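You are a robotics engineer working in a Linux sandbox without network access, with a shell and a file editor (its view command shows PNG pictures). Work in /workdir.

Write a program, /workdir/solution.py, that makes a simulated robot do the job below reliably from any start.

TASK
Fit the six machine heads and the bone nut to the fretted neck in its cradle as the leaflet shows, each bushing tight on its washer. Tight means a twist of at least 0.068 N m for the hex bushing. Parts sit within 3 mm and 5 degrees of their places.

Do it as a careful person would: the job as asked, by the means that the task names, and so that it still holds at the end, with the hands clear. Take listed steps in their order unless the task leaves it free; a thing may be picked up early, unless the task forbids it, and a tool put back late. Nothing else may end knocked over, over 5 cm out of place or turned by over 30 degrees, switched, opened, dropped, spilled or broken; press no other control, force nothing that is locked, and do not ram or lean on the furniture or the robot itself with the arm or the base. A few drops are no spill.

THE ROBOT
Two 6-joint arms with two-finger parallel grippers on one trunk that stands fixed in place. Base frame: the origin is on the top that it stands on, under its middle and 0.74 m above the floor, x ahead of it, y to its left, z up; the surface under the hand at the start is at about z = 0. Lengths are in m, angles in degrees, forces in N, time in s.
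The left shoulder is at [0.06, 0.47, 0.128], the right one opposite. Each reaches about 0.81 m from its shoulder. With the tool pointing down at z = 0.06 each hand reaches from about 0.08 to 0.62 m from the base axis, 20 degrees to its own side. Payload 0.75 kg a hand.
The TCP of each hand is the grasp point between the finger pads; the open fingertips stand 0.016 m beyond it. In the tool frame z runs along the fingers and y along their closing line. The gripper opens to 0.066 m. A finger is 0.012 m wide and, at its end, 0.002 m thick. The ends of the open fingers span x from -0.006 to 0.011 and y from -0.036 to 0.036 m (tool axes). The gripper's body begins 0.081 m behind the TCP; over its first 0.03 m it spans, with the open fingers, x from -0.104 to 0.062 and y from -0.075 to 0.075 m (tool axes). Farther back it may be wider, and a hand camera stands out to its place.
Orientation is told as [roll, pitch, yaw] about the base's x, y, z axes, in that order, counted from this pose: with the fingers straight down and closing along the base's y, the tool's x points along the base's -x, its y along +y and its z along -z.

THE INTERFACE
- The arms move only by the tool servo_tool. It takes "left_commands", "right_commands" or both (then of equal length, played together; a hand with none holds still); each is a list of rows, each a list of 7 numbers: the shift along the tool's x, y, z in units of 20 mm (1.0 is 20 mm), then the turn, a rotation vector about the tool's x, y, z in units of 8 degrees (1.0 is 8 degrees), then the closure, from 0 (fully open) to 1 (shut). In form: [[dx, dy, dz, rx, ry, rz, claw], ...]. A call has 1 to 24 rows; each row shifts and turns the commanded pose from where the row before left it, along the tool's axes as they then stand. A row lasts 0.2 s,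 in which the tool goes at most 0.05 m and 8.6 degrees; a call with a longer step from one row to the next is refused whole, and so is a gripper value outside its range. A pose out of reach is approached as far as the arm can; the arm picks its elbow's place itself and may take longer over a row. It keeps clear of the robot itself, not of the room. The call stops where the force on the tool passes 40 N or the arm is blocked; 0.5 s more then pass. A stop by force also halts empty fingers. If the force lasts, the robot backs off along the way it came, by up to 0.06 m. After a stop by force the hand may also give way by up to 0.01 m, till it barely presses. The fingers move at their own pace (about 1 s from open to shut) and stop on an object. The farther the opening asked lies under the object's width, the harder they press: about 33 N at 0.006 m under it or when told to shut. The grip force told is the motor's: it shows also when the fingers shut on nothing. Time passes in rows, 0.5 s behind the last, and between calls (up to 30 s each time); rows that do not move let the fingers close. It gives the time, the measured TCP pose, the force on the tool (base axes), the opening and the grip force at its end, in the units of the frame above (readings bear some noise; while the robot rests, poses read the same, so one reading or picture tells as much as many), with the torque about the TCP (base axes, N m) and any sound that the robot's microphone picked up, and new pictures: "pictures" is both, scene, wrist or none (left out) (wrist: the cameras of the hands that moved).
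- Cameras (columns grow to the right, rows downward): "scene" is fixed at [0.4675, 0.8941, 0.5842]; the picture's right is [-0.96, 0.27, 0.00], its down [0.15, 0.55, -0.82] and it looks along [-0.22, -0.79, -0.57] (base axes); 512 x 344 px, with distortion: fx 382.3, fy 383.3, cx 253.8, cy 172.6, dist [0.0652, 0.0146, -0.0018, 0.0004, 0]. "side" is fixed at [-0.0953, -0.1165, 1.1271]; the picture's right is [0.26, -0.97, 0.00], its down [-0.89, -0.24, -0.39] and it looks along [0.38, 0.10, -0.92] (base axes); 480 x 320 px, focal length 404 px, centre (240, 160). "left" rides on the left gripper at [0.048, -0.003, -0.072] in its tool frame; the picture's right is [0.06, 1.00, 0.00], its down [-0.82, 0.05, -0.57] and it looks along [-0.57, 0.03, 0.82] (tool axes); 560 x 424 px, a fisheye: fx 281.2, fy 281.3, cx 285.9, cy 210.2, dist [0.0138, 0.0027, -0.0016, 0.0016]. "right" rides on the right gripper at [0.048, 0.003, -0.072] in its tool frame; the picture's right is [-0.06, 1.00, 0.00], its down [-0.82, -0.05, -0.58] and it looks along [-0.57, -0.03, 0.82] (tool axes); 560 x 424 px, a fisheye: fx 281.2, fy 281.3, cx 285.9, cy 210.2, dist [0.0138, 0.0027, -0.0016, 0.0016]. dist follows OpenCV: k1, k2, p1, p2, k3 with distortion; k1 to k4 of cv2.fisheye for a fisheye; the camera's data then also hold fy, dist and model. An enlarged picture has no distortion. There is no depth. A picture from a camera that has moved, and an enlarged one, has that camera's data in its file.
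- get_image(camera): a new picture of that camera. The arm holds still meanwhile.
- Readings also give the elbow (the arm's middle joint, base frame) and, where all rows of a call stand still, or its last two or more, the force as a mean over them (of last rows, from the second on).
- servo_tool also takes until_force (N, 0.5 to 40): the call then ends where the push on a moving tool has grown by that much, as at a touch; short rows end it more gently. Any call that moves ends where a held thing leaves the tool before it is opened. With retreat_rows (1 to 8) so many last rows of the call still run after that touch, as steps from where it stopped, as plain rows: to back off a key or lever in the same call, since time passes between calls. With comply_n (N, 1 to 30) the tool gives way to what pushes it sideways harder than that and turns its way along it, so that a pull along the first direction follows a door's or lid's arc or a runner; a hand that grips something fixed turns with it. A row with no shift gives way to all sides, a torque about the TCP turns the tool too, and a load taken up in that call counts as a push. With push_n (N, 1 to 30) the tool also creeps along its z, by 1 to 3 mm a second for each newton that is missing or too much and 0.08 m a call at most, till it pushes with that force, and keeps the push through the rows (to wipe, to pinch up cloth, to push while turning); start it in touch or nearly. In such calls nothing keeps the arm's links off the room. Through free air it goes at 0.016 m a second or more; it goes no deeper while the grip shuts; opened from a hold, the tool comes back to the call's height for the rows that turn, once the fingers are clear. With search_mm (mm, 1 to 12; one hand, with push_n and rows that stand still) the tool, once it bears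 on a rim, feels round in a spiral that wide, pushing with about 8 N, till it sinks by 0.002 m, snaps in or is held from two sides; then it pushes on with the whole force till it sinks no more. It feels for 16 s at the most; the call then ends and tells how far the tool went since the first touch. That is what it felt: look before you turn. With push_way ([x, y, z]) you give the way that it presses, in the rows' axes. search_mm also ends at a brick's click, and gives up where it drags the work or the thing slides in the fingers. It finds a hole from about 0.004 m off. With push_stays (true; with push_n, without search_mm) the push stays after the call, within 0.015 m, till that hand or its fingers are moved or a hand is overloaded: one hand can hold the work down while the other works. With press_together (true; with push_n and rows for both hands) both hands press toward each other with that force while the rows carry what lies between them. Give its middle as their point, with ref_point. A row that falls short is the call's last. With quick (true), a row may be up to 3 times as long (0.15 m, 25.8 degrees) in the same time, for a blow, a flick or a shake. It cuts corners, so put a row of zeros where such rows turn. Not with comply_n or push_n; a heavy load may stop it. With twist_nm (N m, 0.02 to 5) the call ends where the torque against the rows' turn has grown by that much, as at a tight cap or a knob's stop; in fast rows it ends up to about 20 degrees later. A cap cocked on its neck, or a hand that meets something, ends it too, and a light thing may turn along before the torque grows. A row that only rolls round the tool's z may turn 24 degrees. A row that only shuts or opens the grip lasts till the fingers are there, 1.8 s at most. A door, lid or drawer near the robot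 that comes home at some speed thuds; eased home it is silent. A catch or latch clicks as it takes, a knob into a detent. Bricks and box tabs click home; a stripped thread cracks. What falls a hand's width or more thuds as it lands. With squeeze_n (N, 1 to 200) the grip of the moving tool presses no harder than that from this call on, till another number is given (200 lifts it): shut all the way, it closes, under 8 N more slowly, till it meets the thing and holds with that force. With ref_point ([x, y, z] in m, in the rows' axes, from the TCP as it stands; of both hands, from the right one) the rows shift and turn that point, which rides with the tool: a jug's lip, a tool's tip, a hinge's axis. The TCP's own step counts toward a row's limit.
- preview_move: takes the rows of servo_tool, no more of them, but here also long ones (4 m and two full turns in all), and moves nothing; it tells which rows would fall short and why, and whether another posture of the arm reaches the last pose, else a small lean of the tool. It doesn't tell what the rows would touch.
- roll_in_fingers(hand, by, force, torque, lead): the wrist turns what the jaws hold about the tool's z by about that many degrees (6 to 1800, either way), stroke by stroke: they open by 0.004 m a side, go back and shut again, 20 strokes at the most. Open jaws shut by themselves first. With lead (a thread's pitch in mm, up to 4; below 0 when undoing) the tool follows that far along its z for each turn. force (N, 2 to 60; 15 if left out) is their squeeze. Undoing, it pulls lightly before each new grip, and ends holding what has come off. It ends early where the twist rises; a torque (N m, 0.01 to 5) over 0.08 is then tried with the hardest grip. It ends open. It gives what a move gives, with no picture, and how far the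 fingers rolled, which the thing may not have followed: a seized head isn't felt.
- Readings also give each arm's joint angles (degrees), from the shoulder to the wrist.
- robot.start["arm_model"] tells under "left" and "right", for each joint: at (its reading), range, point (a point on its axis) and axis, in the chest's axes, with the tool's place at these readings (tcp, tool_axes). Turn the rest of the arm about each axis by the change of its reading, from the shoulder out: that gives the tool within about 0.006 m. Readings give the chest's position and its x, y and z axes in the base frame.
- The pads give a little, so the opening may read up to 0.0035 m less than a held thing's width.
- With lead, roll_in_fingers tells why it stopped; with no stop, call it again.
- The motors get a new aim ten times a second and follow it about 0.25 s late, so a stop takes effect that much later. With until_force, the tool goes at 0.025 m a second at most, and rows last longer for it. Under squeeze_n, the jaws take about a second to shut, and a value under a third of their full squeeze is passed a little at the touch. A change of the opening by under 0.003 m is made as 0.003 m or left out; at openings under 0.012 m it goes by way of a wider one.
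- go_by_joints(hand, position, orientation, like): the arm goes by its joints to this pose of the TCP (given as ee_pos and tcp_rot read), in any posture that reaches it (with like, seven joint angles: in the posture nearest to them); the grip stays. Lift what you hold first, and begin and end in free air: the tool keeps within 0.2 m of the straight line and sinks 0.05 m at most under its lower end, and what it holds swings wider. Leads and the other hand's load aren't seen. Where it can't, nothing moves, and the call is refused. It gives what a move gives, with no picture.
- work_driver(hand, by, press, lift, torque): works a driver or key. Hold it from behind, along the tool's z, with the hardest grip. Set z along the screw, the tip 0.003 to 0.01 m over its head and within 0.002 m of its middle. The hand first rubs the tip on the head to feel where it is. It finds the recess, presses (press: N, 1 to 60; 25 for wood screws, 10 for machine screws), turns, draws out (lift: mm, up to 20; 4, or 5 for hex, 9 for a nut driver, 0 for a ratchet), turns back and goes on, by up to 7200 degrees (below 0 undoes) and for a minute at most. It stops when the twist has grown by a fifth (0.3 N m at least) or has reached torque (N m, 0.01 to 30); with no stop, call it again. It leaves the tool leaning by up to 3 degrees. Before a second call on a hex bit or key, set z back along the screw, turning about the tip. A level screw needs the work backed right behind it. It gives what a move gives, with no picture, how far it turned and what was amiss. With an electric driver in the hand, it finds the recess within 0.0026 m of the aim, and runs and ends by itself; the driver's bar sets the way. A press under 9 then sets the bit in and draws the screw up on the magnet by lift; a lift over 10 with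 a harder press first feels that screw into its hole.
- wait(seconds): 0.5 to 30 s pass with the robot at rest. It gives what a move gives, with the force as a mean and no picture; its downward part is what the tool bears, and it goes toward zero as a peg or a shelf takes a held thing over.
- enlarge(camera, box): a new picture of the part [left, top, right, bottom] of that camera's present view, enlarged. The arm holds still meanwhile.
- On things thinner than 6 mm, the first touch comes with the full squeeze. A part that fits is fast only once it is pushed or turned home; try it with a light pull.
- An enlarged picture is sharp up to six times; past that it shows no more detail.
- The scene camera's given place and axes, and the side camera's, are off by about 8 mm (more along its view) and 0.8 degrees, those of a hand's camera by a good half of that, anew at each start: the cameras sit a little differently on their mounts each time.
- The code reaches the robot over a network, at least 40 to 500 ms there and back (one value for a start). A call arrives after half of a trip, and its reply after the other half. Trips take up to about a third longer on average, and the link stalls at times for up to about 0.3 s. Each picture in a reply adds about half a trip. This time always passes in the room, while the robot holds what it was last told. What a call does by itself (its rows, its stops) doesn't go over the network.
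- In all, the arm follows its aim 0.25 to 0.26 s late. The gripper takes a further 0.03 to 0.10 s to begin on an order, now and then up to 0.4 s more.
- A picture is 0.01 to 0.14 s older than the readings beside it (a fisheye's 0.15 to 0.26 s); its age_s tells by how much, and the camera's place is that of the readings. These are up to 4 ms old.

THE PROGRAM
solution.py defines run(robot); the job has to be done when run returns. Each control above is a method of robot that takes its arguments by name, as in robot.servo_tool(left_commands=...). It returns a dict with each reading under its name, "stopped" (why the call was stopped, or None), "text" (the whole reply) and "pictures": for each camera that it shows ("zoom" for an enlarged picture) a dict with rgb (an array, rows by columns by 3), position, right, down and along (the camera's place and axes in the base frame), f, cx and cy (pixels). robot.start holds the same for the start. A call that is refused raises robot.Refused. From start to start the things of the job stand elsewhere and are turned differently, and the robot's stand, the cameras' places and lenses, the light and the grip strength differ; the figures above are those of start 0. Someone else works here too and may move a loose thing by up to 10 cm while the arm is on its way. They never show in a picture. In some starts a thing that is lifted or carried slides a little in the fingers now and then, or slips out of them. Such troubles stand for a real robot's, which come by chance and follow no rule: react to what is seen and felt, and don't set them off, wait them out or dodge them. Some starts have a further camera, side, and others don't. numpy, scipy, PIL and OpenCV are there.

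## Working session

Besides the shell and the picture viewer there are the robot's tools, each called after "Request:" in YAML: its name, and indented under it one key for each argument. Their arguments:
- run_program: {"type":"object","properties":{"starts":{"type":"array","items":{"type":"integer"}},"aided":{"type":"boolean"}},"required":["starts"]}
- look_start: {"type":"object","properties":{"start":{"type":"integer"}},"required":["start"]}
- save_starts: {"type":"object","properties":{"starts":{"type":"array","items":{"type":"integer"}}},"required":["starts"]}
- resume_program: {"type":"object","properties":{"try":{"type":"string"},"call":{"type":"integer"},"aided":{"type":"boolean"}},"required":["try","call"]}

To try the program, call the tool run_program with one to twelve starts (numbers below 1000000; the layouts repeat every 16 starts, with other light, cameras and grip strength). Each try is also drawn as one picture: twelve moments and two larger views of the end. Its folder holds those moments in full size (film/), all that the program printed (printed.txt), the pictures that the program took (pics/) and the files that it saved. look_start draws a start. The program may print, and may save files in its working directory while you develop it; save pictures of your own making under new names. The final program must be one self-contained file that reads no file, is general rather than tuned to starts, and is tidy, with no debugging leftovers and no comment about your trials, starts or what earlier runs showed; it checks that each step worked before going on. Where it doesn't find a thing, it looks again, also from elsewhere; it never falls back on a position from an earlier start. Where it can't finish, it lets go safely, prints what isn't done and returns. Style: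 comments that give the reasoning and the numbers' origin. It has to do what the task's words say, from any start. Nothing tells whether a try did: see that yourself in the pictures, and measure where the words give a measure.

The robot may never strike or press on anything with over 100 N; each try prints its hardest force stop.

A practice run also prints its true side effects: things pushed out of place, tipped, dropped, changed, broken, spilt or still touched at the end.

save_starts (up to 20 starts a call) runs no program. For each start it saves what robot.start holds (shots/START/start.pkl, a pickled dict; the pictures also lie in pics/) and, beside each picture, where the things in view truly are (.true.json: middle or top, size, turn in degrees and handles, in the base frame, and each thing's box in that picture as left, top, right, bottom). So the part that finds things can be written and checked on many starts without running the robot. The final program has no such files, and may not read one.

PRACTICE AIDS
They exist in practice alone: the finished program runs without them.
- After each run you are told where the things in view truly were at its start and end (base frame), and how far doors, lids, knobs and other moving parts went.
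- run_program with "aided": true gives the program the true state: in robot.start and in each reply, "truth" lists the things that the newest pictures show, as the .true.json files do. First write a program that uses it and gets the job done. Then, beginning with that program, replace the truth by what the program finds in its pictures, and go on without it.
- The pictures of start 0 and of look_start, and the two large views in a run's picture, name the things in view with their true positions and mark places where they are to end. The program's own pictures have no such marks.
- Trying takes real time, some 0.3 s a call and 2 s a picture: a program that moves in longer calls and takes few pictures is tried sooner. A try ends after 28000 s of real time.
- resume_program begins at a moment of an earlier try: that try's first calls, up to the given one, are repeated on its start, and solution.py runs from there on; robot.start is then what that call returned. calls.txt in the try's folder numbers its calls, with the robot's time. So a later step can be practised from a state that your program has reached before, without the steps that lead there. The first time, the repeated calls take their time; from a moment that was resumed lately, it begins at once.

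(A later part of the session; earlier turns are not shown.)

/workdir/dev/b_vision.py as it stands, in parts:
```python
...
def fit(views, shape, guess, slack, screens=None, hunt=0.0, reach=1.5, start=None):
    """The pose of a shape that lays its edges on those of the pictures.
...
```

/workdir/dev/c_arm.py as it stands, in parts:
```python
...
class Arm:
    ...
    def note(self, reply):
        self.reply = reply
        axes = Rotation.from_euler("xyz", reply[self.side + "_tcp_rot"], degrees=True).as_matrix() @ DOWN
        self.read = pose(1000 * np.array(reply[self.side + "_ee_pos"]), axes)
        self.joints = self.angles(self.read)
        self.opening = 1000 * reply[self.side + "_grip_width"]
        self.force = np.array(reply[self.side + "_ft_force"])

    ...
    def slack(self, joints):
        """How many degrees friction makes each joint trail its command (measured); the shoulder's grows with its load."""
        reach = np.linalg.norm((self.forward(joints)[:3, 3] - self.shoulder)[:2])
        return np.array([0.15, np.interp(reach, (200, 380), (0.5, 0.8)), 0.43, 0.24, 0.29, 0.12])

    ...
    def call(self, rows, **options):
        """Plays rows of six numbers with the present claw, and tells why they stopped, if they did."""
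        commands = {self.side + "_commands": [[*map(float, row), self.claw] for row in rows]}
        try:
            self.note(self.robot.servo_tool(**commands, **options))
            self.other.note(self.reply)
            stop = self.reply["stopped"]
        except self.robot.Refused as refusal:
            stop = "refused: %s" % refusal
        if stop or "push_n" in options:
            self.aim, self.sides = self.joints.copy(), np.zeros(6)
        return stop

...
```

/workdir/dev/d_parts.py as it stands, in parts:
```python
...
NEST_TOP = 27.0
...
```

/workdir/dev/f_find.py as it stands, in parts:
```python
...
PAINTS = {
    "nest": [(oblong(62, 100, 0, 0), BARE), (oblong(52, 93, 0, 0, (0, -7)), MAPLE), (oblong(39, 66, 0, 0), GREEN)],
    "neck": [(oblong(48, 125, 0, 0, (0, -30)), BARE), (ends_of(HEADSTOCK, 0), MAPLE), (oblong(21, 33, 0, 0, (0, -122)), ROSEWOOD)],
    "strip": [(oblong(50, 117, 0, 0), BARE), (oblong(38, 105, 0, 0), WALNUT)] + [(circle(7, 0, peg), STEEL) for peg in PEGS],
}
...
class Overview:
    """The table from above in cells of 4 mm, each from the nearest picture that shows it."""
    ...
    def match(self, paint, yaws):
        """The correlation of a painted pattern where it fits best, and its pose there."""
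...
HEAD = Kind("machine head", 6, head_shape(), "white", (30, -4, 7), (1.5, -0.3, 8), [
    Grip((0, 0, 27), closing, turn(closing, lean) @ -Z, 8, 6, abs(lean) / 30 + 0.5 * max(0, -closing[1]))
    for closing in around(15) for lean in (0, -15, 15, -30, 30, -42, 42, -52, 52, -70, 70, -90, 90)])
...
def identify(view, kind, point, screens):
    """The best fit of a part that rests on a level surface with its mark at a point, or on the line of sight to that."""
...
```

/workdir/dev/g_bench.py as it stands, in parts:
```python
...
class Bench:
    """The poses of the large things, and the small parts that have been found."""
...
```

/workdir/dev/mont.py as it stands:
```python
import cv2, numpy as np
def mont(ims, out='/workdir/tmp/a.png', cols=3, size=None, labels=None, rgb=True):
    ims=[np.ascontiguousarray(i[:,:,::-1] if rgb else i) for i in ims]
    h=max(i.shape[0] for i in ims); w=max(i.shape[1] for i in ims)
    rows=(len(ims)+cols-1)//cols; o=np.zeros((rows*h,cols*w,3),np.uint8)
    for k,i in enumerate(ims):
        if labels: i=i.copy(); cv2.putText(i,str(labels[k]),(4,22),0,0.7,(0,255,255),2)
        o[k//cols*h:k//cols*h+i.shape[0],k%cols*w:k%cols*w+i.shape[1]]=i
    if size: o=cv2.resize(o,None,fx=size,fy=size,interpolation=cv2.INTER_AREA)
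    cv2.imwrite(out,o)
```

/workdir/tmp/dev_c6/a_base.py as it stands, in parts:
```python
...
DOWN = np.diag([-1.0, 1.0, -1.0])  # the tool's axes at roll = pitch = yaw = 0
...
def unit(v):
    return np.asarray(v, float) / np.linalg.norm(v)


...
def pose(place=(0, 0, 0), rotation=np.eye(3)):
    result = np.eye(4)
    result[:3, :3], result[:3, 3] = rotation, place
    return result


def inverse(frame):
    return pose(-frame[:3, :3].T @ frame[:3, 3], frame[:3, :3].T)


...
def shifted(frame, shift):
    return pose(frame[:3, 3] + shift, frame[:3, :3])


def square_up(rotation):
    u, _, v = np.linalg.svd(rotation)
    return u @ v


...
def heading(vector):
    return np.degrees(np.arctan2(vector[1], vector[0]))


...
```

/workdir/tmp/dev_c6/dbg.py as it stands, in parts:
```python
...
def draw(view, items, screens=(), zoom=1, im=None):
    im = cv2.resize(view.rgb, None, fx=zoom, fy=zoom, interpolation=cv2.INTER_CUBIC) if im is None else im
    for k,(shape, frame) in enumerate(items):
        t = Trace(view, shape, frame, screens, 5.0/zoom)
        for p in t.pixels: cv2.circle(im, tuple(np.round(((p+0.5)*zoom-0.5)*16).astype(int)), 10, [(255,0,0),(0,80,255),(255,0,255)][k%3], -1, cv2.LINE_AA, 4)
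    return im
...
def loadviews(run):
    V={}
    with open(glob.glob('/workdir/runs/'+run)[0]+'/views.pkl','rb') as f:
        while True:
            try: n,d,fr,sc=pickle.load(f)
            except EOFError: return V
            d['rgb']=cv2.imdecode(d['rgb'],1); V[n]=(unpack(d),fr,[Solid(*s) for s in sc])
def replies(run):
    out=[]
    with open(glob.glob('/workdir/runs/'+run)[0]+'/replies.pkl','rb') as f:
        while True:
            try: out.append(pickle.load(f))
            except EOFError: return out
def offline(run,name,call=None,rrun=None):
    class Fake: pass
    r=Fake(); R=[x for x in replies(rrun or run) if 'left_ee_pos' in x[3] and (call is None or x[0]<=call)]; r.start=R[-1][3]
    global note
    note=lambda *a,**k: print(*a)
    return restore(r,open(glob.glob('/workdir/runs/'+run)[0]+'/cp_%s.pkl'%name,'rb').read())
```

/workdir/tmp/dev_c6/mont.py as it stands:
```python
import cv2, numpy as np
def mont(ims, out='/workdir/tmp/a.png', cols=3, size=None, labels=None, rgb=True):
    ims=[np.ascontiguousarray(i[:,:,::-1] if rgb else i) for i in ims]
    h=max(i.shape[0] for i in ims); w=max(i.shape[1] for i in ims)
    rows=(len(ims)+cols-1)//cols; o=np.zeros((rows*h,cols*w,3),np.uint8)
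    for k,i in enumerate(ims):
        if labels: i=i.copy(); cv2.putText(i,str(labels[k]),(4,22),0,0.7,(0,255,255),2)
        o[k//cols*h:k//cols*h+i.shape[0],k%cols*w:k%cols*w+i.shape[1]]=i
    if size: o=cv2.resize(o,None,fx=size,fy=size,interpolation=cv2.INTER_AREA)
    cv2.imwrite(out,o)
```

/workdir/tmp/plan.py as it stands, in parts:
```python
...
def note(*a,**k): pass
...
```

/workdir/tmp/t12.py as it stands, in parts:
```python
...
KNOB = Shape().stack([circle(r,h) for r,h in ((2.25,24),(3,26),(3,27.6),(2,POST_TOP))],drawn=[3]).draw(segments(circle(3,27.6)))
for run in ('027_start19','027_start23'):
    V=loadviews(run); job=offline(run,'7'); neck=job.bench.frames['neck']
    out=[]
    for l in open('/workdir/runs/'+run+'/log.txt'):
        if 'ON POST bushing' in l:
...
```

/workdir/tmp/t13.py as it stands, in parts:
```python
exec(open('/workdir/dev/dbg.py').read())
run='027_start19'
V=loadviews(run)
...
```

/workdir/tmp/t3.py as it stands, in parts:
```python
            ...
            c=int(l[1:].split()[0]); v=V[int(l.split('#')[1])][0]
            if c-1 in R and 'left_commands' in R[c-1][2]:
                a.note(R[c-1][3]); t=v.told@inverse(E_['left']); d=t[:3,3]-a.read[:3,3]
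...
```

View /workdir/tmp/a.png

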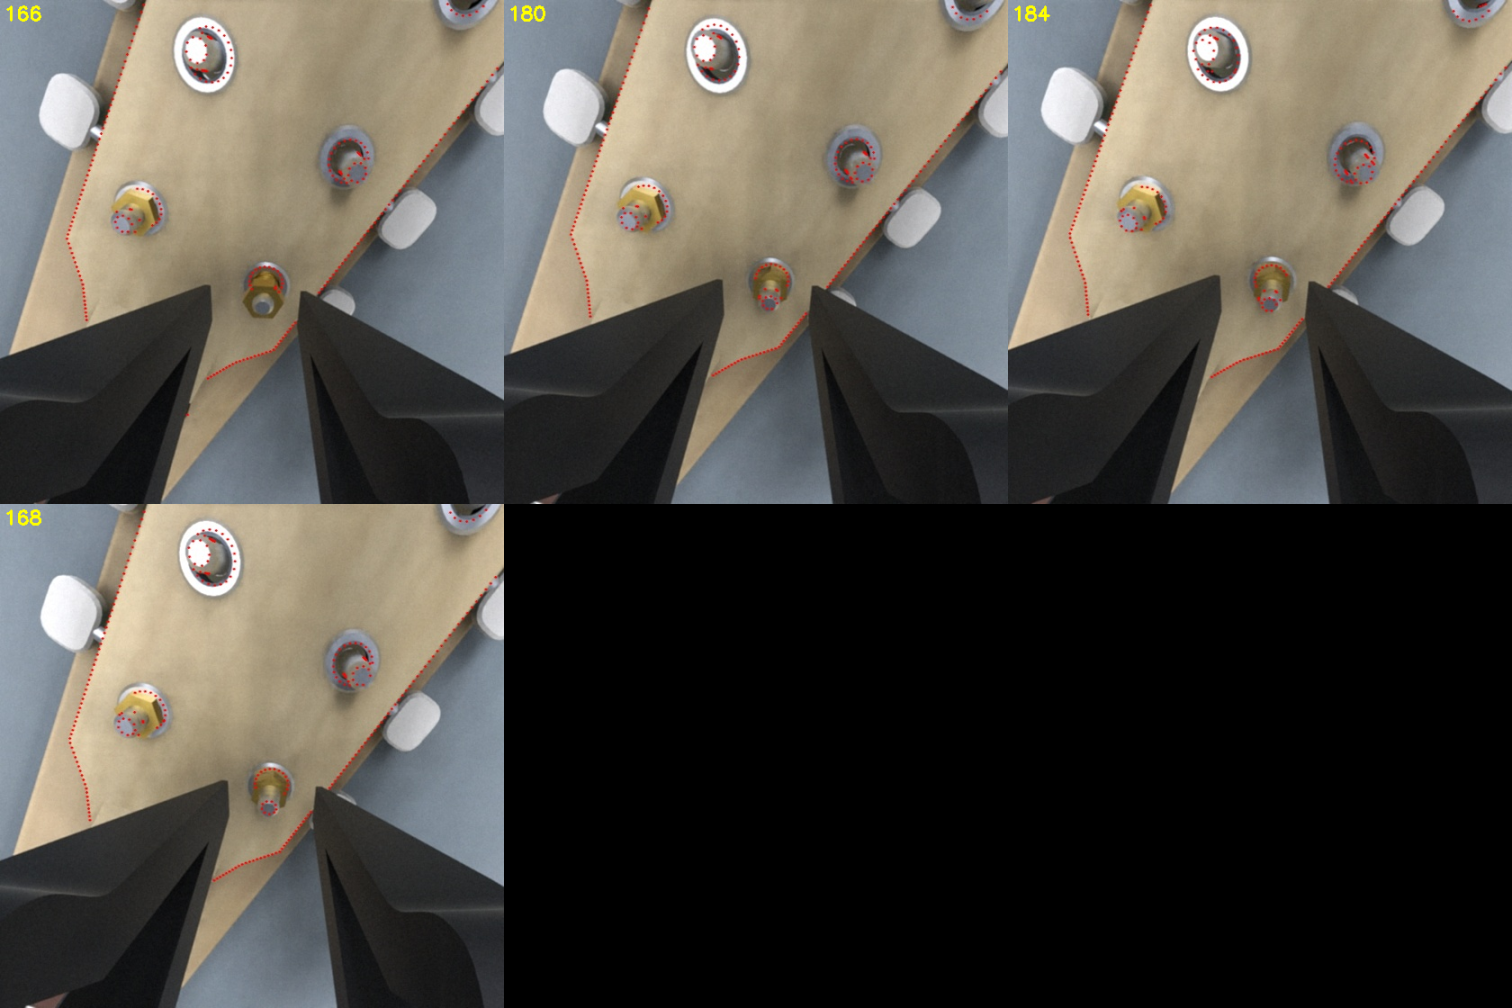

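```bash
cd /workdir; cat > tmp/t14.py <<'EOF'
exec(open('/workdir/dev/dbg.py').read())
import re
for run in ('027_start19','027_start23'):
    V=loadviews(run); R=replies(run); reads={}; last=None
    for r in R:
        if 'left_ee_pos' in r[3]: last=r
        reads[r[0]]=last
    rows=[]
    for l in open('/workdir/runs/'+run+'/log.txt'):
        if '#' in l and 'STOPPED' not in l:
            n=int(l.split('#')[1]); c=int(l[1:].split()[0]); r=reads[c]; v=V[n][0]
            best=None
            for side in ('left','right'):
                rd=pose(1000*np.array(r[3][side+'_ee_pos']),Rotation.from_euler('xyz',r[3][side+'_tcp_rot'],degrees=True).as_matrix()@DOWN)
                e=inverse(rd)@v.told
                if np.linalg.norm(e[:3,3])<110: best=(side,e,rd)
            if best: rows.append((n,c-r[0],*best,v.told))
    for side in ('left',):
        S=[x for x in rows if x[2]==side]
        e0=pose(np.median([x[3][:3,3] for x in S],0),square_up(np.median([x[3][:3,:3] for x in S],0)))
        D=np.array([(x[5]@inverse(e0))[:3,3]-x[4][:3,3] for x in S]); k=np.array([x[1] for x in S]); N=np.array([x[0] for x in S])
        d=np.linalg.norm(D,axis=1)
        for kk in (1,2):
            print(run,side,kk,(k==kk).sum(),np.percentile(d[k==kk],[50,75,90,95,99,100]))
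        print([(int(n),int(a),b.round(1).tolist()) for n,a,b,c in zip(N,k,D,d) if c>0.7])
EOF
python3 tmp/t14.py
```

```text
027_start19 left 1 206 [0.31 0.43 0.6  0.8  1.04 1.46]
027_start19 left 2 103 [0.38 0.53 0.81 0.97 1.57 2.28]
[(9, 1, [0.2, -0.1, -0.7]), (27, 4, [0.3, 0.0, 0.8]), (28, 5, [0.2, 0.1, 1.0]), (29, 6, [0.2, 0.2, 1.1]), (30, 7, [0.0, 0.2, 1.4]), (31, 8, [0.1, 0.3, 1.6]), (32, 9, [0.1, 0.3, 1.7]), (51, 2, [0.5, 0.2, 0.9]), (66, 1, [0.1, -0.5, -0.6]), (67, 1, [0.5, -0.3, 0.9]), (75, 1, [-0.1, 0.8, -0.4]), (76, 2, [-0.1, 0.9, -0.6]), (105, 1, [-0.1, -0.1, -0.8]), (117, 1, [0.3, -0.4, 0.9]), (118, 2, [0.4, -0.4, 1.3]), (128, 1, [0.7, 0.4, -0.1]), (129, 2, [0.7, 0.4, -0.2]), (146, 2, [0.0, -0.1, 0.7]), (161, 1, [0.3, 0.0, -0.9]), (166, 1, [0.0, 0.5, -0.7]), (167, 2, [0.1, 0.5, -0.8]), (173, 2, [-0.3, 0.2, -0.7]), (180, 1, [0.2, 0.1, -1.4]), (181, 2, [0.1, 0.1, -1.6]), (185, 2, [0.3, -0.0, -2.3]), (205, 2, [-0.1, 0.3, -0.7]), (276, 1, [0.1, 0.2, -0.8]), (277, 2, [0.1, 0.2, -0.9]), (279, 2, [0.1, 0.1, -0.8]), (288, 1, [-0.1, 0.6, -0.8]), (299, 2, [0.5, 0.4, 0.3]), (314, 1, [0.2, -0.2, 0.9]), (315, 2, [0.2, -0.2, 0.9]), (324, 1, [0.5, 0.6, -0.3]), (325, 2, [0.5, 0.6, -0.1])]
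027_start23 left 1 171 [0.39 0.5  0.7  0.81 1.55 1.77]
027_start23 left 2 74 [0.44 0.57 0.93 1.26 1.69 1.73]
[(24, 1, [-0.5, 0.2, -0.5]), (25, 2, [-0.6, 0.3, -0.5]), (26, 3, [-0.5, 0.4, -0.3]), (27, 4, [-0.6, 0.5, -0.1]), (29, 6, [-0.7, 0.4, 0.3]), (30, 7, [-0.7, 0.6, 0.6]), (31, 8, [-0.7, 0.7, 1.0]), (32, 9, [-0.7, 0.7, 1.0]), (43, 3, [-0.2, -0.3, -0.7]), (49, 1, [0.3, -0.4, 1.5]), (50, 2, [0.3, -0.4, 1.6]), (61, 1, [-0.4, -0.1, -0.9]), (75, 1, [-0.7, 0.0, 0.1]), (83, 1, [0.2, -0.6, 0.2]), (115, 1, [-0.3, 0.3, -1.1]), (116, 2, [-0.3, 0.3, -1.4]), (125, 1, [-0.3, -0.4, 0.6]), (126, 2, [-0.2, -0.4, 0.7]), (131, 1, [-0.2, -0.5, 0.6]), (133, 2, [-0.3, -0.6, 0.5]), (141, 1, [-0.5, -0.3, 0.4]), (156, 1, [0.2, 0.0, 0.8]), (163, 2, [-0.1, 0.2, -0.7]), (168, 1, [-0.2, -0.4, -1.5]), (169, 2, [-0.2, -0.3, -1.7]), (185, 1, [-0.5, 0.5, -0.7]), (186, 2, [-0.5, 0.8, -0.9]), (191, 2, [0.2, 0.4, -0.5]), (203, 1, [-0.2, 0.1, -0.8]), (204, 2, [-0.3, 0.1, -0.9]), (209, 1, [-0.4, 0.1, -0.6]), (210, 2, [-0.5, 0.2, -1.1]), (233, 1, [-0.2, 0.7, -0.7]), (234, 2, [-0.2, 0.8, -1.0]), (237, 1, [-0.4, 0.3, -1.7]), (239, 1, [-0.6, -0.6, -0.5]), (240, 2, [-0.6, -0.6, -0.6]), (241, 1, [-0.1, -0.7, -0.1])]
```

```bash
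cd /workdir; cat tmp/t11.py; python3 - <<'EOF'
import re,numpy as np,glob
np.set_printoptions(precision=2,suppress=True,linewidth=170)
F=[]
for d in glob.glob('/workdir/runs/027*'):
    for l in open(d+'/log.txt'):
        if ' descend ' in l:
            v=[np.array(x.split(),float) for x in re.findall(r'\[([^\]]*)\]',l)[1:]]
            F.append([np.linalg.norm(v[0][:2]),v[0][2],np.linalg.norm(v[-1][:2]),v[-1][2],float(l.split()[-1])])
F=np.array(F); print(len(F)); print(np.percentile(F,[0,1,5,25,50,75,95,99,100],axis=0))
EOF
```

```text
exec(open('/workdir/dev/dbg.py').read())
run,a,b=sys.argv[1],int(sys.argv[2]),int(sys.argv[3]); side=sys.argv[4] if len(sys.argv)>4 else 'left'
job=offline(run,'0'); arm=getattr(job,side)
for n,name,k,r,aims in replies(run):
    if a<=n<=b and 'left_ee_pos' in r:
        arm.note(r); rows=k.get(side+'_commands',[])
        print(n,'t%.1f'%r['t'],len(rows),'rows q',arm.joints,'tcp',arm.tool[:3,3].round(1),'| aim before',aims[side=='right'][0],aims[side=='right'][1].astype(int),'F',arm.force.round())
196
[[ 0.   -2.1   0.01 -2.68  0.04]
 [ 0.22 -0.04  0.11 -0.99  0.08]
 [ 0.42  1.88  0.18 -0.68  0.13]
 [ 1.17  4.3   0.37 -0.1   0.28]
 [ 1.88  6.1   0.56  0.41  0.42]
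 [ 2.81  7.53  0.78  1.64  0.62]
 [ 4.32  9.2   1.1   3.62  1.26]
 [ 6.74 10.82  1.69  4.04  1.69]
 [10.03 14.    2.37  4.71  2.64]]
```

```bash
cd /workdir; cat > tmp/t15.py <<'EOF'
exec(open('/workdir/dev/dbg.py').read())
for run in ('027_start16','027_start19','027_start23'):
    job=offline(run,'0'); arm=job.left; R=replies(run); rows=[]
    for a,b in zip(R,R[1:]):
        # aims are stored as they stood before the caller updated them, so the next record holds the belief after call a
        if a[1]=='servo_tool' and 'left_commands' in a[2] and b[1]=='enlarge' and b[4]:
            arm.note(a[3]); rows.append((b[4][0][0]-arm.joints)/arm.slack(arm.joints))
    rows=np.abs(np.array(rows)); print(run,len(rows)); print(np.percentile(rows,[50,75,90,97,100],axis=0))
EOF
python3 tmp/t15.py
```

```text
027_start16 36
[[1.   1.   1.   1.   1.   1.  ]
 [1.42 1.   1.   2.61 1.   1.02]
 [1.92 1.51 1.05 3.59 1.13 2.59]
 [2.62 1.76 1.26 4.18 1.54 4.29]
 [3.52 2.44 1.88 8.   1.67 5.75]]
027_start19 183
[[1.   1.   1.   1.   1.   1.  ]
 [1.   1.   1.   1.18 1.   1.  ]
 [1.78 1.36 1.53 2.77 1.33 2.46]
 [3.06 1.68 2.42 4.5  2.25 4.68]
 [6.92 2.17 4.21 5.48 4.49 8.45]]
027_start23 143
[[1.   1.   1.   1.   1.   1.  ]
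 [1.   1.   1.   1.64 1.   1.  ]
 [1.29 1.31 1.   3.14 1.   2.29]
 [1.67 1.45 1.47 4.24 1.87 3.99]
 [2.44 1.95 2.23 4.63 3.13 5.69]]
```

```bash
cd /workdir; cat > tmp/t16.py <<'EOF'
exec(open('/workdir/dev/dbg.py').read())
print([ (r[2,:3].round(2).tolist(), round(r[2,3],1)) for r in HEAD.rests])
hull=ConvexHull(HEAD.hull)
from collections import defaultdict
A=defaultdict(float)
for s,e in zip(hull.simplices,hull.equations):
    p=hull.points[s]; A[tuple(e.round(2))]+=np.linalg.norm(np.cross(p[1]-p[0],p[2]-p[0]))/2
for k,a in sorted(A.items(),key=lambda t:-t[1])[:14]: print(np.array(k),round(a))
V=loadviews('027_start16'); print(sorted(V)[-30:])
EOF
python3 tmp/t16.py; grep -E "spot" runs/027_start16/log.txt | tail -12 | cut -c1-150; ls runs/027_start16; tail -30 runs/027_start16/printed.txt
```

```text
[([0.0, 0.0, 1.0], np.float64(-0.0)), ([-0.0, -1.0, 0.0], np.float64(10.0)), ([0.06, 0.97, -0.25], np.float64(12.6)), ([0.96, 0.0, -0.27], np.float64(13.2))]
[ -0.06  -0.97   0.25 -12.59] 549
[-0. -0. -1.  0.] 431
[  0.22   0.93   0.29 -13.94] 369
[ 0.11 -0.   -0.99 -1.22] 277
[ -0.08  -1.    -0.   -10.61] 250
[ -0.     0.97   0.24 -12.02] 232
[ -0.96  -0.     0.27 -13.21] 204
[  0.69   0.     0.73 -30.5 ] 177
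[  0.2    0.98  -0.   -11.42] 174
[ -0.   1.  -0. -10.] 152
[ -1.  -0.  -0. -11.] 133
[ -0.    -0.95   0.3  -14.51] 60
[-0.   -0.7  -0.72 -6.95] 40
[  0.65   0.33   0.69 -29.01] 37
[146, 147, 148, 149, 150, 151, 152, 153, 154, 155, 156, 157, 158, 159, 160, 161, 162, 163, 164, 165, 166, 167, 168, 169, 170, 171, 172, 173, 174, 175]
[338 550] spot white [280.49 473.36   6.  ] machine head 0.59 206 [253.87 468.31  12.68] -0.24 #151
[341 557] spot white [252.07 463.52   6.  ] machine head 0.55 185 [252.57 467.4   12.28] -0.30 #153
[342 557] spot white [ 48.8 578.2   6. ] machine head 0.29 250 [ 26.98 561.36  12.26] -0.27 #154
[343 557] spot white [280.37 477.48   6.  ] machine head 0.71 185 [252.27 466.71  11.85] -0.23 #155
[347 569] spot white [256.11 458.78   6.  ] machine head 0.43 174 [283.42 468.03   0.46] 1.00 #157
[348 569] spot white [282.41 474.42   6.  ] machine head 0.56 171 [259.76 457.91  13.39] -0.07 #158
[351 575] spot white [257.22 464.76   6.  ] machine head 0.44 182 [266.63 453.19  12.21] -0.25 #160
[352 575] spot white [283.7  479.35   6.  ] machine head 0.66 210 [252.29 466.12  13.44] -0.23 #161
[357 586] spot white [-41.61  63.36   6.  ] machine head 0.25 194 [-27.42  41.86   9.64] -0.01 #164
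[360 593] spot white [252.08 470.66   6.  ] machine head 0.44 190 [264.68 441.08   0.17] 1.00 #166
[361 593] spot white [265.75 444.73   6.  ] machine head 0.39 154 [255.78 469.45  12.31] -0.24 #167
[364 599] spot white [702.12 515.63   6.  ] machine head 0.43 259 [667.4  511.09   9.56] -0.01 #169
calls.txt
cp_0.pkl
cp_1.pkl
cp_2.pkl
cp_3.pkl
cp_4.pkl
cp_5.pkl
film
film.png
log.txt
n001.jpg
n002.jpg
n003.jpg
n004.jpg
n005.jpg
n006.jpg
n007.jpg
n008.jpg
n009.jpg
n010.jpg
n011.jpg
n012.jpg
n013.jpg
n014.jpg
n015.jpg
n016.jpg
n017.jpg
n018.jpg
n019.jpg
n020.jpg
n021.jpg
n022.jpg
n023.jpg
n024.jpg
n025.jpg
n026.jpg
n027.jpg
n028.jpg
n029.jpg
n030.jpg
n031.jpg
n032.jpg
n033.jpg
n034.jpg
n035.jpg
n036.jpg
n037.jpg
n038.jpg
n039.jpg
n040.jpg
n041.jpg
n042.jpg
n043.jpg
n044.jpg
n045.jpg
n046.jpg
n047.jpg
n048.jpg
n049.jpg
n050.jpg
n051.jpg
n052.jpg
n053.jpg
n054.jpg
n055.jpg
n056.jpg
n057.jpg
n058.jpg
n059.jpg
n060.jpg
n061.jpg
n062.jpg
n063.jpg
n064.jpg
n065.jpg
n066.jpg
n067.jpg
n068.jpg
n069.jpg
n070.jpg
n071.jpg
n072.jpg
n073.jpg
n074.jpg
n075.jpg
n076.jpg
n077.jpg
n078.jpg
n079.jpg
n080.jpg
n081.jpg
n082.jpg
n083.jpg
n084.jpg
n085.jpg
n086.jpg
n087.jpg
n088.jpg
n089.jpg
n090.jpg
n091.jpg
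n092.jpg
n093.jpg
n094.jpg
n095.jpg
n096.jpg
n097.jpg
n098.jpg
n099.jpg
n100.jpg
n101.jpg
n102.jpg
n103.jpg
n104.jpg
n105.jpg
n106.jpg
n107.jpg
n108.jpg
n109.jpg
n110.jpg
n111.jpg
n112.jpg
n113.jpg
n114.jpg
n115.jpg
n116.jpg
n117.jpg
n118.jpg
n119.jpg
n120.jpg
n121.jpg
n122.jpg
n123.jpg
n124.jpg
n125.jpg
n126.jpg
n127.jpg
n128.jpg
n129.jpg
n130.jpg
n131.jpg
n132.jpg
n133.jpg
n134.jpg
n135.jpg
n136.jpg
n137.jpg
n138.jpg
n139.jpg
n140.jpg
n141.jpg
n142.jpg
n143.jpg
n144.jpg
n145.jpg
n146.jpg
n147.jpg
n148.jpg
n149.jpg
n150.jpg
n151.jpg
n152.jpg
n153.jpg
n154.jpg
n155.jpg
n156.jpg
n157.jpg
n158.jpg
n159.jpg
n160.jpg
n161.jpg
n162.jpg
n163.jpg
n164.jpg
n165.jpg
n166.jpg
n167.jpg
n168.jpg
n169.jpg
n170.jpg
n171.jpg
n172.jpg
n173.jpg
n174.jpg
n175.jpg
pics
printed.txt
replies.pkl
solution.py
views.pkl
FAILED machine head 6 a machine head is not in sight
```

```bash
cd /workdir; cat > tmp/t16.py <<'EOF'
exec(open('/workdir/dev/dbg.py').read())
import re
run='027_start16'; V=loadviews(run)
def rest(n):
    n=unit(n); h=(HEAD.hull@n).max()
    return pose([0,0,h],Rotation.align_vectors([-Z],[n])[0].as_matrix())
N=[(0,0,-1),(-0.06,-0.97,0.25),(0.22,0.93,0.29),(-0.08,-1,0),(0,0.97,0.24),(-0.96,0,0.27),(0.69,0,0.73),(0.2,0.98,0),(0,1,0),(-1,0,0)]
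HEAD.rests=[rest(n) for n in N]
ims=[]
for l in open('/workdir/runs/'+run+'/log.txt'):
    if ' spot white' in l and int(l[1:].split()[0])>170:
        n=int(l.split('#')[1]); p=np.array(re.findall(r'\[([^\]]*)\]',l)[1].split(),float)
        if np.linalg.norm(p[:2]-[265,470])>40: continue
        t=time.time(); f=identify(V[n][0],HEAD,p,[]); 
        print(n,p,'%.2f'%f.share,f.count,f.frame[:3,3],-f.frame[2,:3],'%.1fs'%(time.time()-t))
        ims.append(draw(V[n][0],[(HEAD.shape,f.frame)]))
mont(ims[:12],cols=4,size=0.6)
EOF
python3 tmp/t16.py
```

```text
67 [262.56 460.17   6.  ] 0.39 263 [259.03 462.02  13.97] [-0.96  0.05  0.28] 2.8s
68 [288.19 476.24   6.  ] 0.83 255 [254.24 465.82  10.4 ] [-0.09 -1.   -0.  ] 2.9s
70 [284.72 481.99   6.  ] 0.88 279 [253.14 465.23  10.09] [-0.08 -1.    0.  ] 3.1s
72 [256.95 454.9    6.  ] 0.44 201 [250.84 476.11  10.67] [-1.    0.   -0.07] 2.9s
73 [280.78 473.64   6.  ] 0.83 221 [254.3  466.66  10.2 ] [-0.09 -1.   -0.  ] 2.9s
75 [251.82 463.57   6.  ] 0.61 235 [252.51 464.61  10.63] [-1.   -0.01  0.03] 2.6s
77 [280.15 477.56   6.  ] 0.89 218 [252.93 465.22   9.18] [-0.08 -1.   -0.01] 2.4s
79 [255.96 458.91   6.  ] 0.51 134 [252.7  466.87  11.87] [-1.    0.01 -0.  ] 2.3s
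80 [282.73 474.51   6.  ] 0.85 187 [254.66 466.54  10.61] [-0.09 -1.    0.  ] 2.4s
82 [256.65 465.44   6.  ] 0.39 161 [264.81 447.39  31.03] [ 0.7  -0.01  0.71] 2.1s
83 [283.09 478.81   6.  ] 0.84 201 [253.56 465.26  10.02] [-0.09 -1.   -0.  ] 2.4s
88 [251.58 469.43   6.  ] 0.45 191 [268.55 443.59   0.07] [ 0.04  0.01 -1.  ] 2.3s
105 [262.82 460.23   6.  ] 0.39 272 [258.14 461.04  13.31] [-0.97  0.02  0.25] 3.1s
106 [288.91 476.18   6.  ] 0.82 255 [253.92 465.44  10.74] [-0.09 -1.   -0.  ] 3.0s
108 [285.04 481.82   6.  ] 0.64 279 [252.63 465.41  10.38] [-0.08 -1.    0.05] 2.9s
110 [257.05 454.51   6.  ] 0.43 197 [251.37 475.29   9.86] [-1.    0.01 -0.06] 2.4s
111 [280.7 473.1   6. ] 0.85 215 [254.6  466.37  10.35] [-0.09 -1.   -0.  ] 2.0s
113 [252.17 463.59   6.  ] 0.59 237 [253.18 464.3   11.63] [-1.   -0.01  0.02] 1.9s
114 [279.78 477.22   6.  ] 0.89 214 [254.39 464.47   9.27] [-0.08 -1.   -0.01] 1.9s
117 [256.5  458.88   6.  ] 0.64 135 [254.74 466.88  11.57] [-1.    0.03 -0.02] 2.0s
118 [281.23 473.9    6.  ] 0.83 189 [254.87 466.66  10.57] [-0.09 -1.    0.  ] 2.1s
120 [257.25 465.36   6.  ] 0.41 167 [268.08 449.67  30.21] [ 0.69 -0.03  0.73] 2.1s
121 [284.16 478.98   6.  ] 0.65 207 [253.05 466.76  11.83] [-0.07 -0.97  0.23] 2.1s
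127 [252.37 470.81   6.  ] 0.45 191 [268.38 445.96  -1.6 ] [ 0.04  0.03 -1.  ] 1.9s
128 [265.8  443.99   6.  ] 0.44 176 [252.57 463.31  10.64] [ 0.01  1.   -0.03] 2.0s
145 [263.25 460.04   6.  ] 0.41 274 [256.68 460.41  16.84] [-0.96  0.02  0.27] 2.6s
146 [288.74 476.07   6.  ] 0.81 255 [254.39 465.84  10.54] [-0.09 -1.   -0.01] 2.6s
148 [284.29 481.54   6.  ] 0.86 282 [253.66 465.45  10.27] [-0.08 -1.    0.  ] 2.5s
150 [257.12 454.95   6.  ] 0.46 198 [251.03 475.62   9.95] [-1.   -0.   -0.05] 2.5s
151 [280.49 473.36   6.  ] 0.84 220 [254.5  466.44  10.  ] [-0.09 -1.   -0.  ] 2.4s
153 [252.07 463.52   6.  ] 0.57 182 [252.67 467.59  11.93] [-0.96  0.01  0.29] 2.2s
155 [280.37 477.48   6.  ] 0.90 218 [253.1  465.17   9.11] [-0.08 -1.   -0.01] 2.2s
157 [256.11 458.78   6.  ] 0.62 135 [254.63 466.81  11.03] [-1.    0.03 -0.02] 2.0s
158 [282.41 474.42   6.  ] 0.83 186 [254.63 466.51  10.68] [-0.08 -1.   -0.  ] 2.0s
160 [257.22 464.76   6.  ] 0.40 167 [266.57 447.17  30.31] [0.68 0.   0.73] 2.0s
161 [283.7  479.35   6.  ] 0.66 208 [252.56 466.54  12.62] [-0.06 -0.97  0.23] 2.0s
166 [252.08 470.66   6.  ] 0.43 195 [268.66 444.14  -0.34] [ 0.02 -0.02 -1.  ] 1.8s
167 [265.75 444.73   6.  ] 0.42 177 [252.38 463.43  10.04] [ 0.01  1.   -0.01] 2.1s
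```

View /workdir/tmp/a.png

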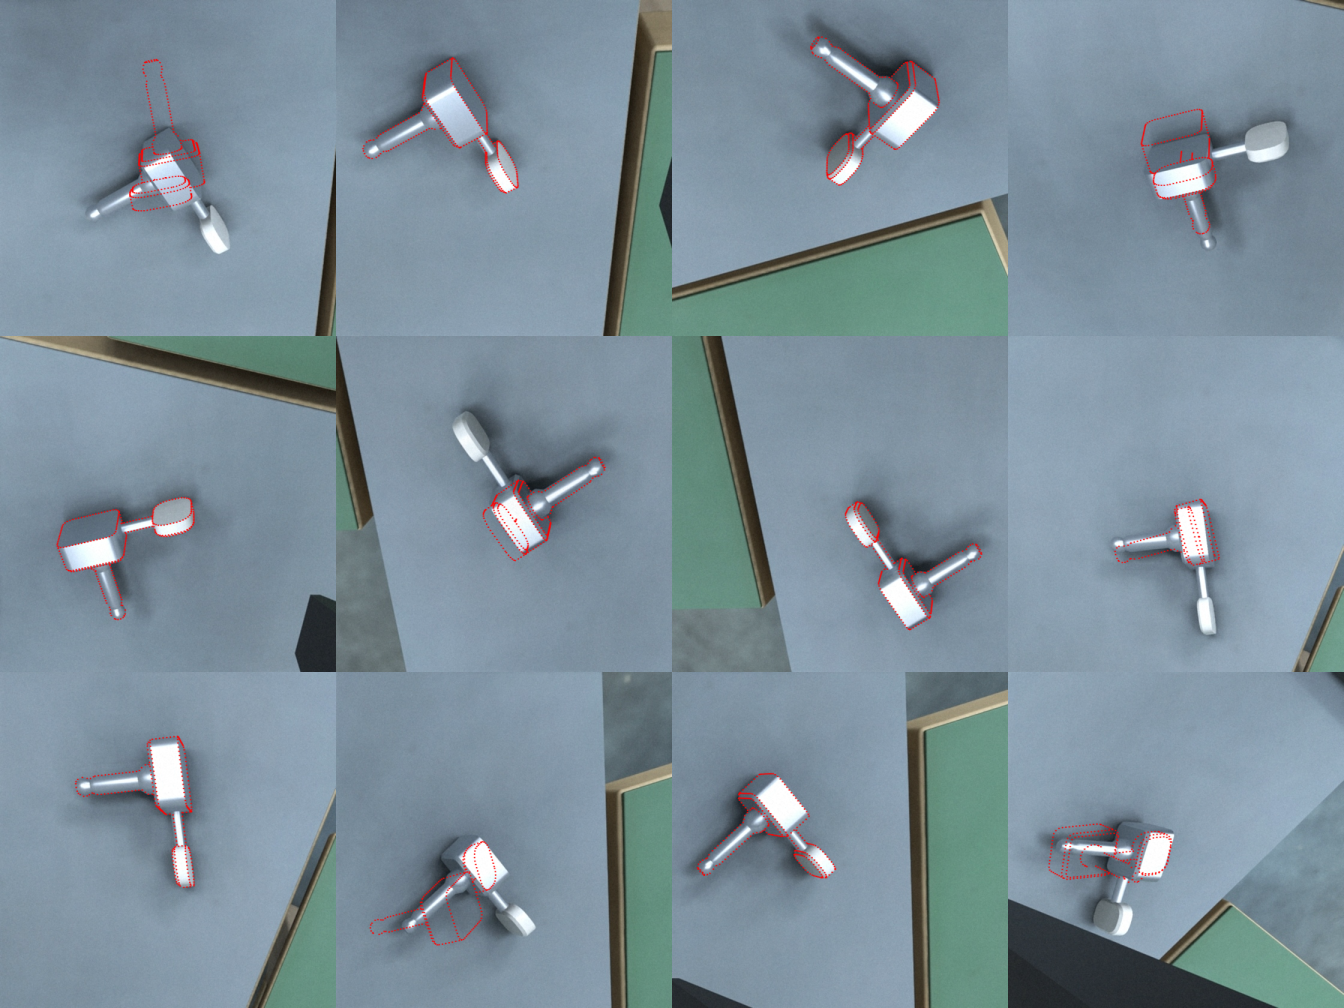

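```bash
cd /workdir; cat > tmp/t17.py <<'EOF'
exec(open('/workdir/dev/dbg.py').read())
import os
for d in sorted(glob.glob('/workdir/runs/02[5-7]*')):
    run=d.split('/')[-1]
    if not os.path.exists(d+'/views.pkl'): continue
    V=loadviews(run); L=open(d+'/log.txt').read().split('\n')
    print(run,[ ' '.join(l.split()[3:6]) for l in L if ' large ' in l][:6])
    first=[]
    for l in L:
        if ' nest left' in l: break
        if 'lookout' in l: first.append(int(l.split('#')[1]))
    for n in first[:7]:
        v=V[n][0]; ov=Overview([v]); sc,fr=ov.match(PAINTS['nest'],range(-20,21,4))
        f=fit([v],Bench.SHAPES['nest'],shifted(fr,Z*NEST_TOP),(8,8,1,.3,.3,4),None,reach=10)
        print('    ',n,'%.2f %.2f'%(sc,f.share),f.count,f.frame[:2,3].round(),round(heading(f.frame[:3,0])))
EOF
python3 tmp/t17.py 2>&1 | cut -c1-200
```

```text
025_start14 ['nest 0.70 0.82']
     1 0.37 0.46 192 [326.  37.] -18
     2 0.72 0.92 251 [287.  48.] 1
025_start15 ['nest 0.56 0.97']
     1 0.27 0.34 171 [702. 275.] 15
     2 0.60 0.91 255 [249.  91.] -3
025_start2 ['nest 0.57 0.82']
     1 0.40 0.60 179 [330.  60.] 0
     2 0.66 0.94 241 [301.  52.] -3
025_start3 ['nest 0.69 0.83']
     1 0.49 0.48 224 [341.  45.] 4
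     2 0.67 0.92 249 [304.  49.] 2
025_start5 ['nest 0.55 0.80']
     1 0.38 0.52 201 [342.  61.] -1
     2 0.73 0.96 248 [302.  47.] -5
025_start6 ['nest 0.68 0.94']
     1 0.31 0.37 199 [645. 184.] -16
     2 0.67 0.90 263 [233.  58.] 0
026_start14 ['nest 0.70 0.82', 'neck 0.86 0.97', 'strip 0.92 0.99', 'leaflet 1.00 0.96']
     1 0.38 0.49 191 [324.  36.] -19
     2 0.73 0.92 252 [287.  48.] 1
026_start15 ['nest 0.56 0.97', 'neck 0.85 0.98', 'strip 0.92 0.99', 'leaflet 1.00 0.98']
     1 0.27 0.34 171 [702. 275.] 15
     2 0.60 0.91 255 [249.  91.] -3
026_start2 ['nest 0.57 0.82', 'neck 0.86 0.97', 'strip 0.91 0.95', 'leaflet 1.00 0.94']
     1 0.41 0.61 177 [330.  59.] 0
     2 0.66 0.94 241 [301.  52.] -3
026_start3 ['nest 0.69 0.81', 'neck 0.89 0.95', 'strip 0.90 0.98', 'leaflet 1.00 0.99']
     1 0.49 0.49 220 [341.  45.] 4
     2 0.67 0.92 248 [304.  49.] 2
026_start5 ['nest 0.55 0.80', 'neck 0.87 0.97', 'strip 0.90 1.00', 'leaflet 1.00 0.99']
     1 0.37 0.51 192 [341.  61.] -1
     2 0.73 0.95 248 [302.  47.] -4
026_start6 ['nest 0.68 0.92', 'neck 0.87 0.97', 'strip 0.91 0.97', 'leaflet 1.00 0.99']
     1 0.31 0.34 207 [618. 200.] -16
     2 0.67 0.89 263 [232.  57.] -1
027_start16 ['nest 0.71 0.85', 'neck 0.88 0.97', 'strip 0.92 0.98', 'leaflet 1.00 0.99']
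     1 0.45 0.59 188 [326.  47.] 1
     2 0.71 0.94 250 [292.  41.] -2
027_start19 ['nest 0.65 0.81', 'neck 0.87 0.96', 'strip 0.90 0.99', 'leaflet 1.00 0.99']
     1 0.55 0.95 173 [307.  43.] 3
     2 0.58 0.91 246 [304.  49.] 2
027_start21 ['nest 0.53 0.80', 'nest 0.53 0.80', 'nest 0.54 0.70', 'nest 0.54 0.70', 'nest 0.54 0.69', 'nest 0.54 0.68']
     1 0.40 0.98 146 [295.  63.] -4
     2 0.68 0.92 240 [302.  47.] -5
     3 0.29 0.28 208 [303. 582.] -4
     4 0.44 0.85 117 [272.  63.] -2
     5 0.27 0.28 207 [584. 580.] -16
     6 0.67 0.88 244 [292.  67.] -3
     7 0.36 0.41 139 [722. 573.] -6
027_start23 ['nest 0.60 0.86', 'neck 0.83 0.96', 'strip 0.90 1.00', 'leaflet 1.00 0.95']
     1 0.42 0.97 144 [299.  49.] 2
     2 0.64 0.93 243 [300.  55.] 1
```

```bash
cd /workdir; awk '/CHECKPOINT 19/{f=1} f' runs/027_start23/log.txt | cut -c1-200 | head -50; awk '/CHECKPOINT 19/{f=1} f' runs/027_start19/log.txt | cut -c1-200 | tail -32; for s in 19 23; do echo; grep -E " sink | sunk |CHECKPOINT" runs/027_start$s/log.txt | awk '{printf "%s ", ($3=="sink")?"s":($3=="sunk"?"!":"|"$4"|")}'; done
```

```text
[1497 2165] CHECKPOINT 19
[1497 2165] plan nut [548.63 135.79  -1.03] cost 0.63 direct left grip 2
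[1500 2174] see 0.96 285 moved [-0.38  0.2   1.  ] [ 0.68 -2.27 -0.15] #255
[1505 2179] descend [ 0.5 -2.   5.1] [-0.7 -1.1  4.9] [ 1.1 -0.7  5. ] -> [-0.44 -0.15 -0.03] 0.32
[1506 2180] gripped 3.70 33.10
[1508 2182] see 0.95 213 moved [ 0.22 -0.59  2.28] [-0.4  -0.13 -0.03] #256
[1508 2182] in hand True [-0.68 -0.   -2.31] [ 0.28 -0.59 -0.05]
[1511 2192] see 0.94 201 moved [ 0.1   0.65 -0.25] [ 0.13  0.42 -0.04] #257
[1512 2192] see 0.93 194 moved [ 0.49  0.01 -2.43] [0.15 0.04 0.22] #258
[1512 2192] in hand True [-1.12 -0.07  0.14] [ 0.1  -0.55  0.13]
[1515 2196] descend [0.2 2.6 8.4] -> [ 0.02 -0.69  3.78] 0.27
[1519 2200] sink 4.05 [ 0.5 -1.4  6.2  0. ] [ 0.4 -1.4  4.7  1.5] [ 0.4 -1.5  4.6  4.5] [ 0.9 -2.1  4.9  7.7]
[1522 2203] see 0.94 208 moved [-0.    0.55 -0.31] [ 0.06  0.92 -0.09] #259
[1523 2203] see 0.93 209 moved [0.72 0.07 1.71] [-0.3  -3.25  0.21] #260
[1523 2203] in hand True [-2.23 -0.05 -1.46] [ 0.38 -3.81  0.33]
[1526 2207] descend [ 1.2  0.1 10.8] [ 1.1 -0.6  7.2] -> [ 0.43 -0.29  3.16] 0.43
[1530 2211] sink 4.05 [ 0.1 -0.2  4.7  0.5] [0.2 0.1 3.1 1.9] [ 0.4 -0.2  2.6  4.4] [ 0.6 -0.3  2.3  7.1]
[1533 2214] see 0.92 211 moved [-0.1   0.59  0.13] [0.2  0.1  0.03] #261
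[1534 2214] see 0.91 197 moved [-0.65 -0.07 -1.23] [ 0.56  0.9  -0.06] #262
[1534 2214] in hand True [-1.5  -0.08 -0.25] [-0.17 -2.9   0.21]
[1543 2226] descend [0.6 0.7 6.8] [ 0.1 -0.3  6.9] -> [-0.04 -0.77  2.55] 0.26
[1546 2228] sink 4.05 [-0.3 -0.4  4.2  0.6] [-0.3 -0.3  3.   2.4] [-0.3 -0.3  0.1  2.5]
[1547 2228] see 0.92 179 moved [ 0.23 -0.    0.47] [-0.54 -0.75  0.  ] #263
[1547 2228] in hand True [-1.8  -0.02 -0.7 ] [ 0.36 -3.66  0.29]
[1547 2228] sunk 3.97 [-0.   -0.33  0.56] 1.06
[1551 2235] see 0.99 522 moved [-0.29  0.95  0.39] [ 0.31 -0.38  0.27] #264
[1559 2245] descend [-0.1  0.4  9.1] [ 0.6 -0.4  5.2] [ 0.5 -0.4  4.2] -> [ 0.01  0.01 -0.36] 0.52
[1560 2246] pressed [ 1.35 -2.29  0.5 ] [ 2.8 -4.2  8.6]
[1563 2249] see 0.94 634 moved [-0.16  0.83  0.12] [ 0.25 -0.71  0.37] #265
[1564 2249] see 0.95 245 moved [ 0.03 -0.53 -0.54] [-2.22 -0.07  0.46] #266
[1564 2249] SEATED nut [ 0.02 -0.73 -0.53] [-2.22 -0.04  0.48]
[1564 2249] CHECKPOINT 20
[2044 2906] sink 4.05 [ 0.3 -0.6  7.4  0. ] [ 0.3 -1.   6.3  0. ] [ 0.4 -1.2  5.4  0. ] [ 0.5 -1.3  5.4  0. ] [ 0.5 -1.3  5.4  0. ] [ 0.6 -1.4  5.4  0. ] [ 0.7 -1.6  5.3  0. ] [ 1.  -2.   5.6  0. ] [ 
[2047 2909] see 0.91 262 moved [-1.54  1.11  0.19] [ 0.26 -1.7   0.35] #318
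[2048 2909] see 0.92 227 moved [-0.37  0.01  0.64] [-0.03  2.67 -0.15] #319
[2048 2909] in hand True [-1.68  0.3  -3.67] [ 0.19 -6.75 -0.03]
[2048 2909] MISHAP a nut has shifted in the fingers
[2056 2922] descend [3.1 0.3 7.2] [2.9 0.5 3.9] [2.7 0.6 3.3] -> [2.17 0.95 0.3 ] 0.36
[2058 2926] plan nut [333.44 331.33  -0.3 ] cost 0.00 direct left grip 10
[2060 2932] see 0.96 298 moved [-1.66 -0.82  1.1 ] [ 0.04 -0.23 -0.07] #320
[2064 2937] descend [0.3 1.6 6.7] [ 0.4 -0.8  5.1] [-0.7 -0.6  3.4] -> [0.18 0.01 0.44] 0.25
[2065 2938] gripped 3.90 33.00
[2067 2940] see 0.93 215 moved [-0.97 -0.34  0.77] [-0.33  0.21  0.22] #321
[2067 2940] in hand True [ 1.19 -0.2  -0.33] [-0.04 -0.27  0.02]
[2070 2948] see 0.92 217 moved [-1.64  0.98 -0.11] [ 0.4  -0.93 -0.07] #322
[2071 2948] see 0.94 202 moved [0.57 0.04 1.03] [ 0.42 -1.3  -0.11] #323
[2071 2948] in hand True [ 1.93 -0.13 -1.31] [-0.45 -1.58 -0.11]
[2077 2957] descend [1.1 2.  3.5] [1.8 0.8 4.1] -> [-0.04  0.17  1.62] 0.56
[2081 2960] sink 4.05 [-0.2  0.1  4.2  1.5] [ 0.2 -0.6  2.2  2.5] [ 0.2 -0.6  2.1  5.1] [ 0.3 -0.6  2.1  7.7]
[2084 2963] see 0.83 213 moved [-0.21  1.07  1.14] [ 0.15  1.16 -0.22] #324
[2085 2963] see 0.92 217 moved [-0.02 -0.03 -0.1 ] [-0.61 -0.11  0.03] #325
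[2085 2963] in hand True [ 1.91 -0.23 -1.21] [ 0.16 -1.68 -0.08]
[2094 2976] descend [3.7 0.4 7.9] -> [-0.06  0.15  1.02] 0.73
[2096 2978] sink 4.05 [ 0.  -0.   3.4  1.3] [-0.7  0.1  0.6  1.5]
[2097 2978] see 0.90 190 moved [ 0.5  -0.08  0.88] [-0.69 -2.84 -0.06] #326
[2097 2978] in hand True [ 2.76 -0.39 -1.95] [ 0.85 -4.52 -0.14]
[2097 2978] sunk 3.49 [-0.07  0.07  1.45] 3.68
[2101 2986] see 0.92 269 moved [-1.74  1.34  0.08] [ 0.48 -1.41  0.43] #327
[2107 2995] descend [0.3 0.8 7.9] [ 1.  -0.9  6.5] [0.3 1.1 1.3] -> [-0.87  0.5  -1.15] 0.58
[2108 2996] pressed [-0.27 -1.33  1.31] [ 0.4 -5.3 12.7]
[2111 3002] see 0.93 724 moved [-1.79  1.79  0.66] [ 0.26 -1.53  0.33] #328
[2112 3002] see 0.95 253 moved [ 0.47 -0.04 -0.67] [-2.68 -0.28  0.39] #329
[2112 3002] SEATED nut [-0.48  0.28 -0.67] [2.67 0.25 0.46]
[2112 3002] CHECKPOINT 20

|0| s s ! |1| s ! |2| s ! |3| s ! |4| s ! |5| s ! |6| |7| s ! |8| s ! |9| s ! |10| s ! |11| s ! |12| s ! |13| s ! |14| s ! |15| s ! |16| s ! |17| s s s ! |18| s s ! |19| s s s s s ! s s s s s s ! |20| 
|0| s ! |1| s ! |2| s ! |3| s ! |4| s ! |5| s s ! |6| |7| s ! |8| s ! |9| s ! |10| s ! |11| s ! |12| s ! |13| s ! |14| s s ! |15| s ! |16| s ! |17| s ! |18| s ! |19| s s s ! |20| 
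```

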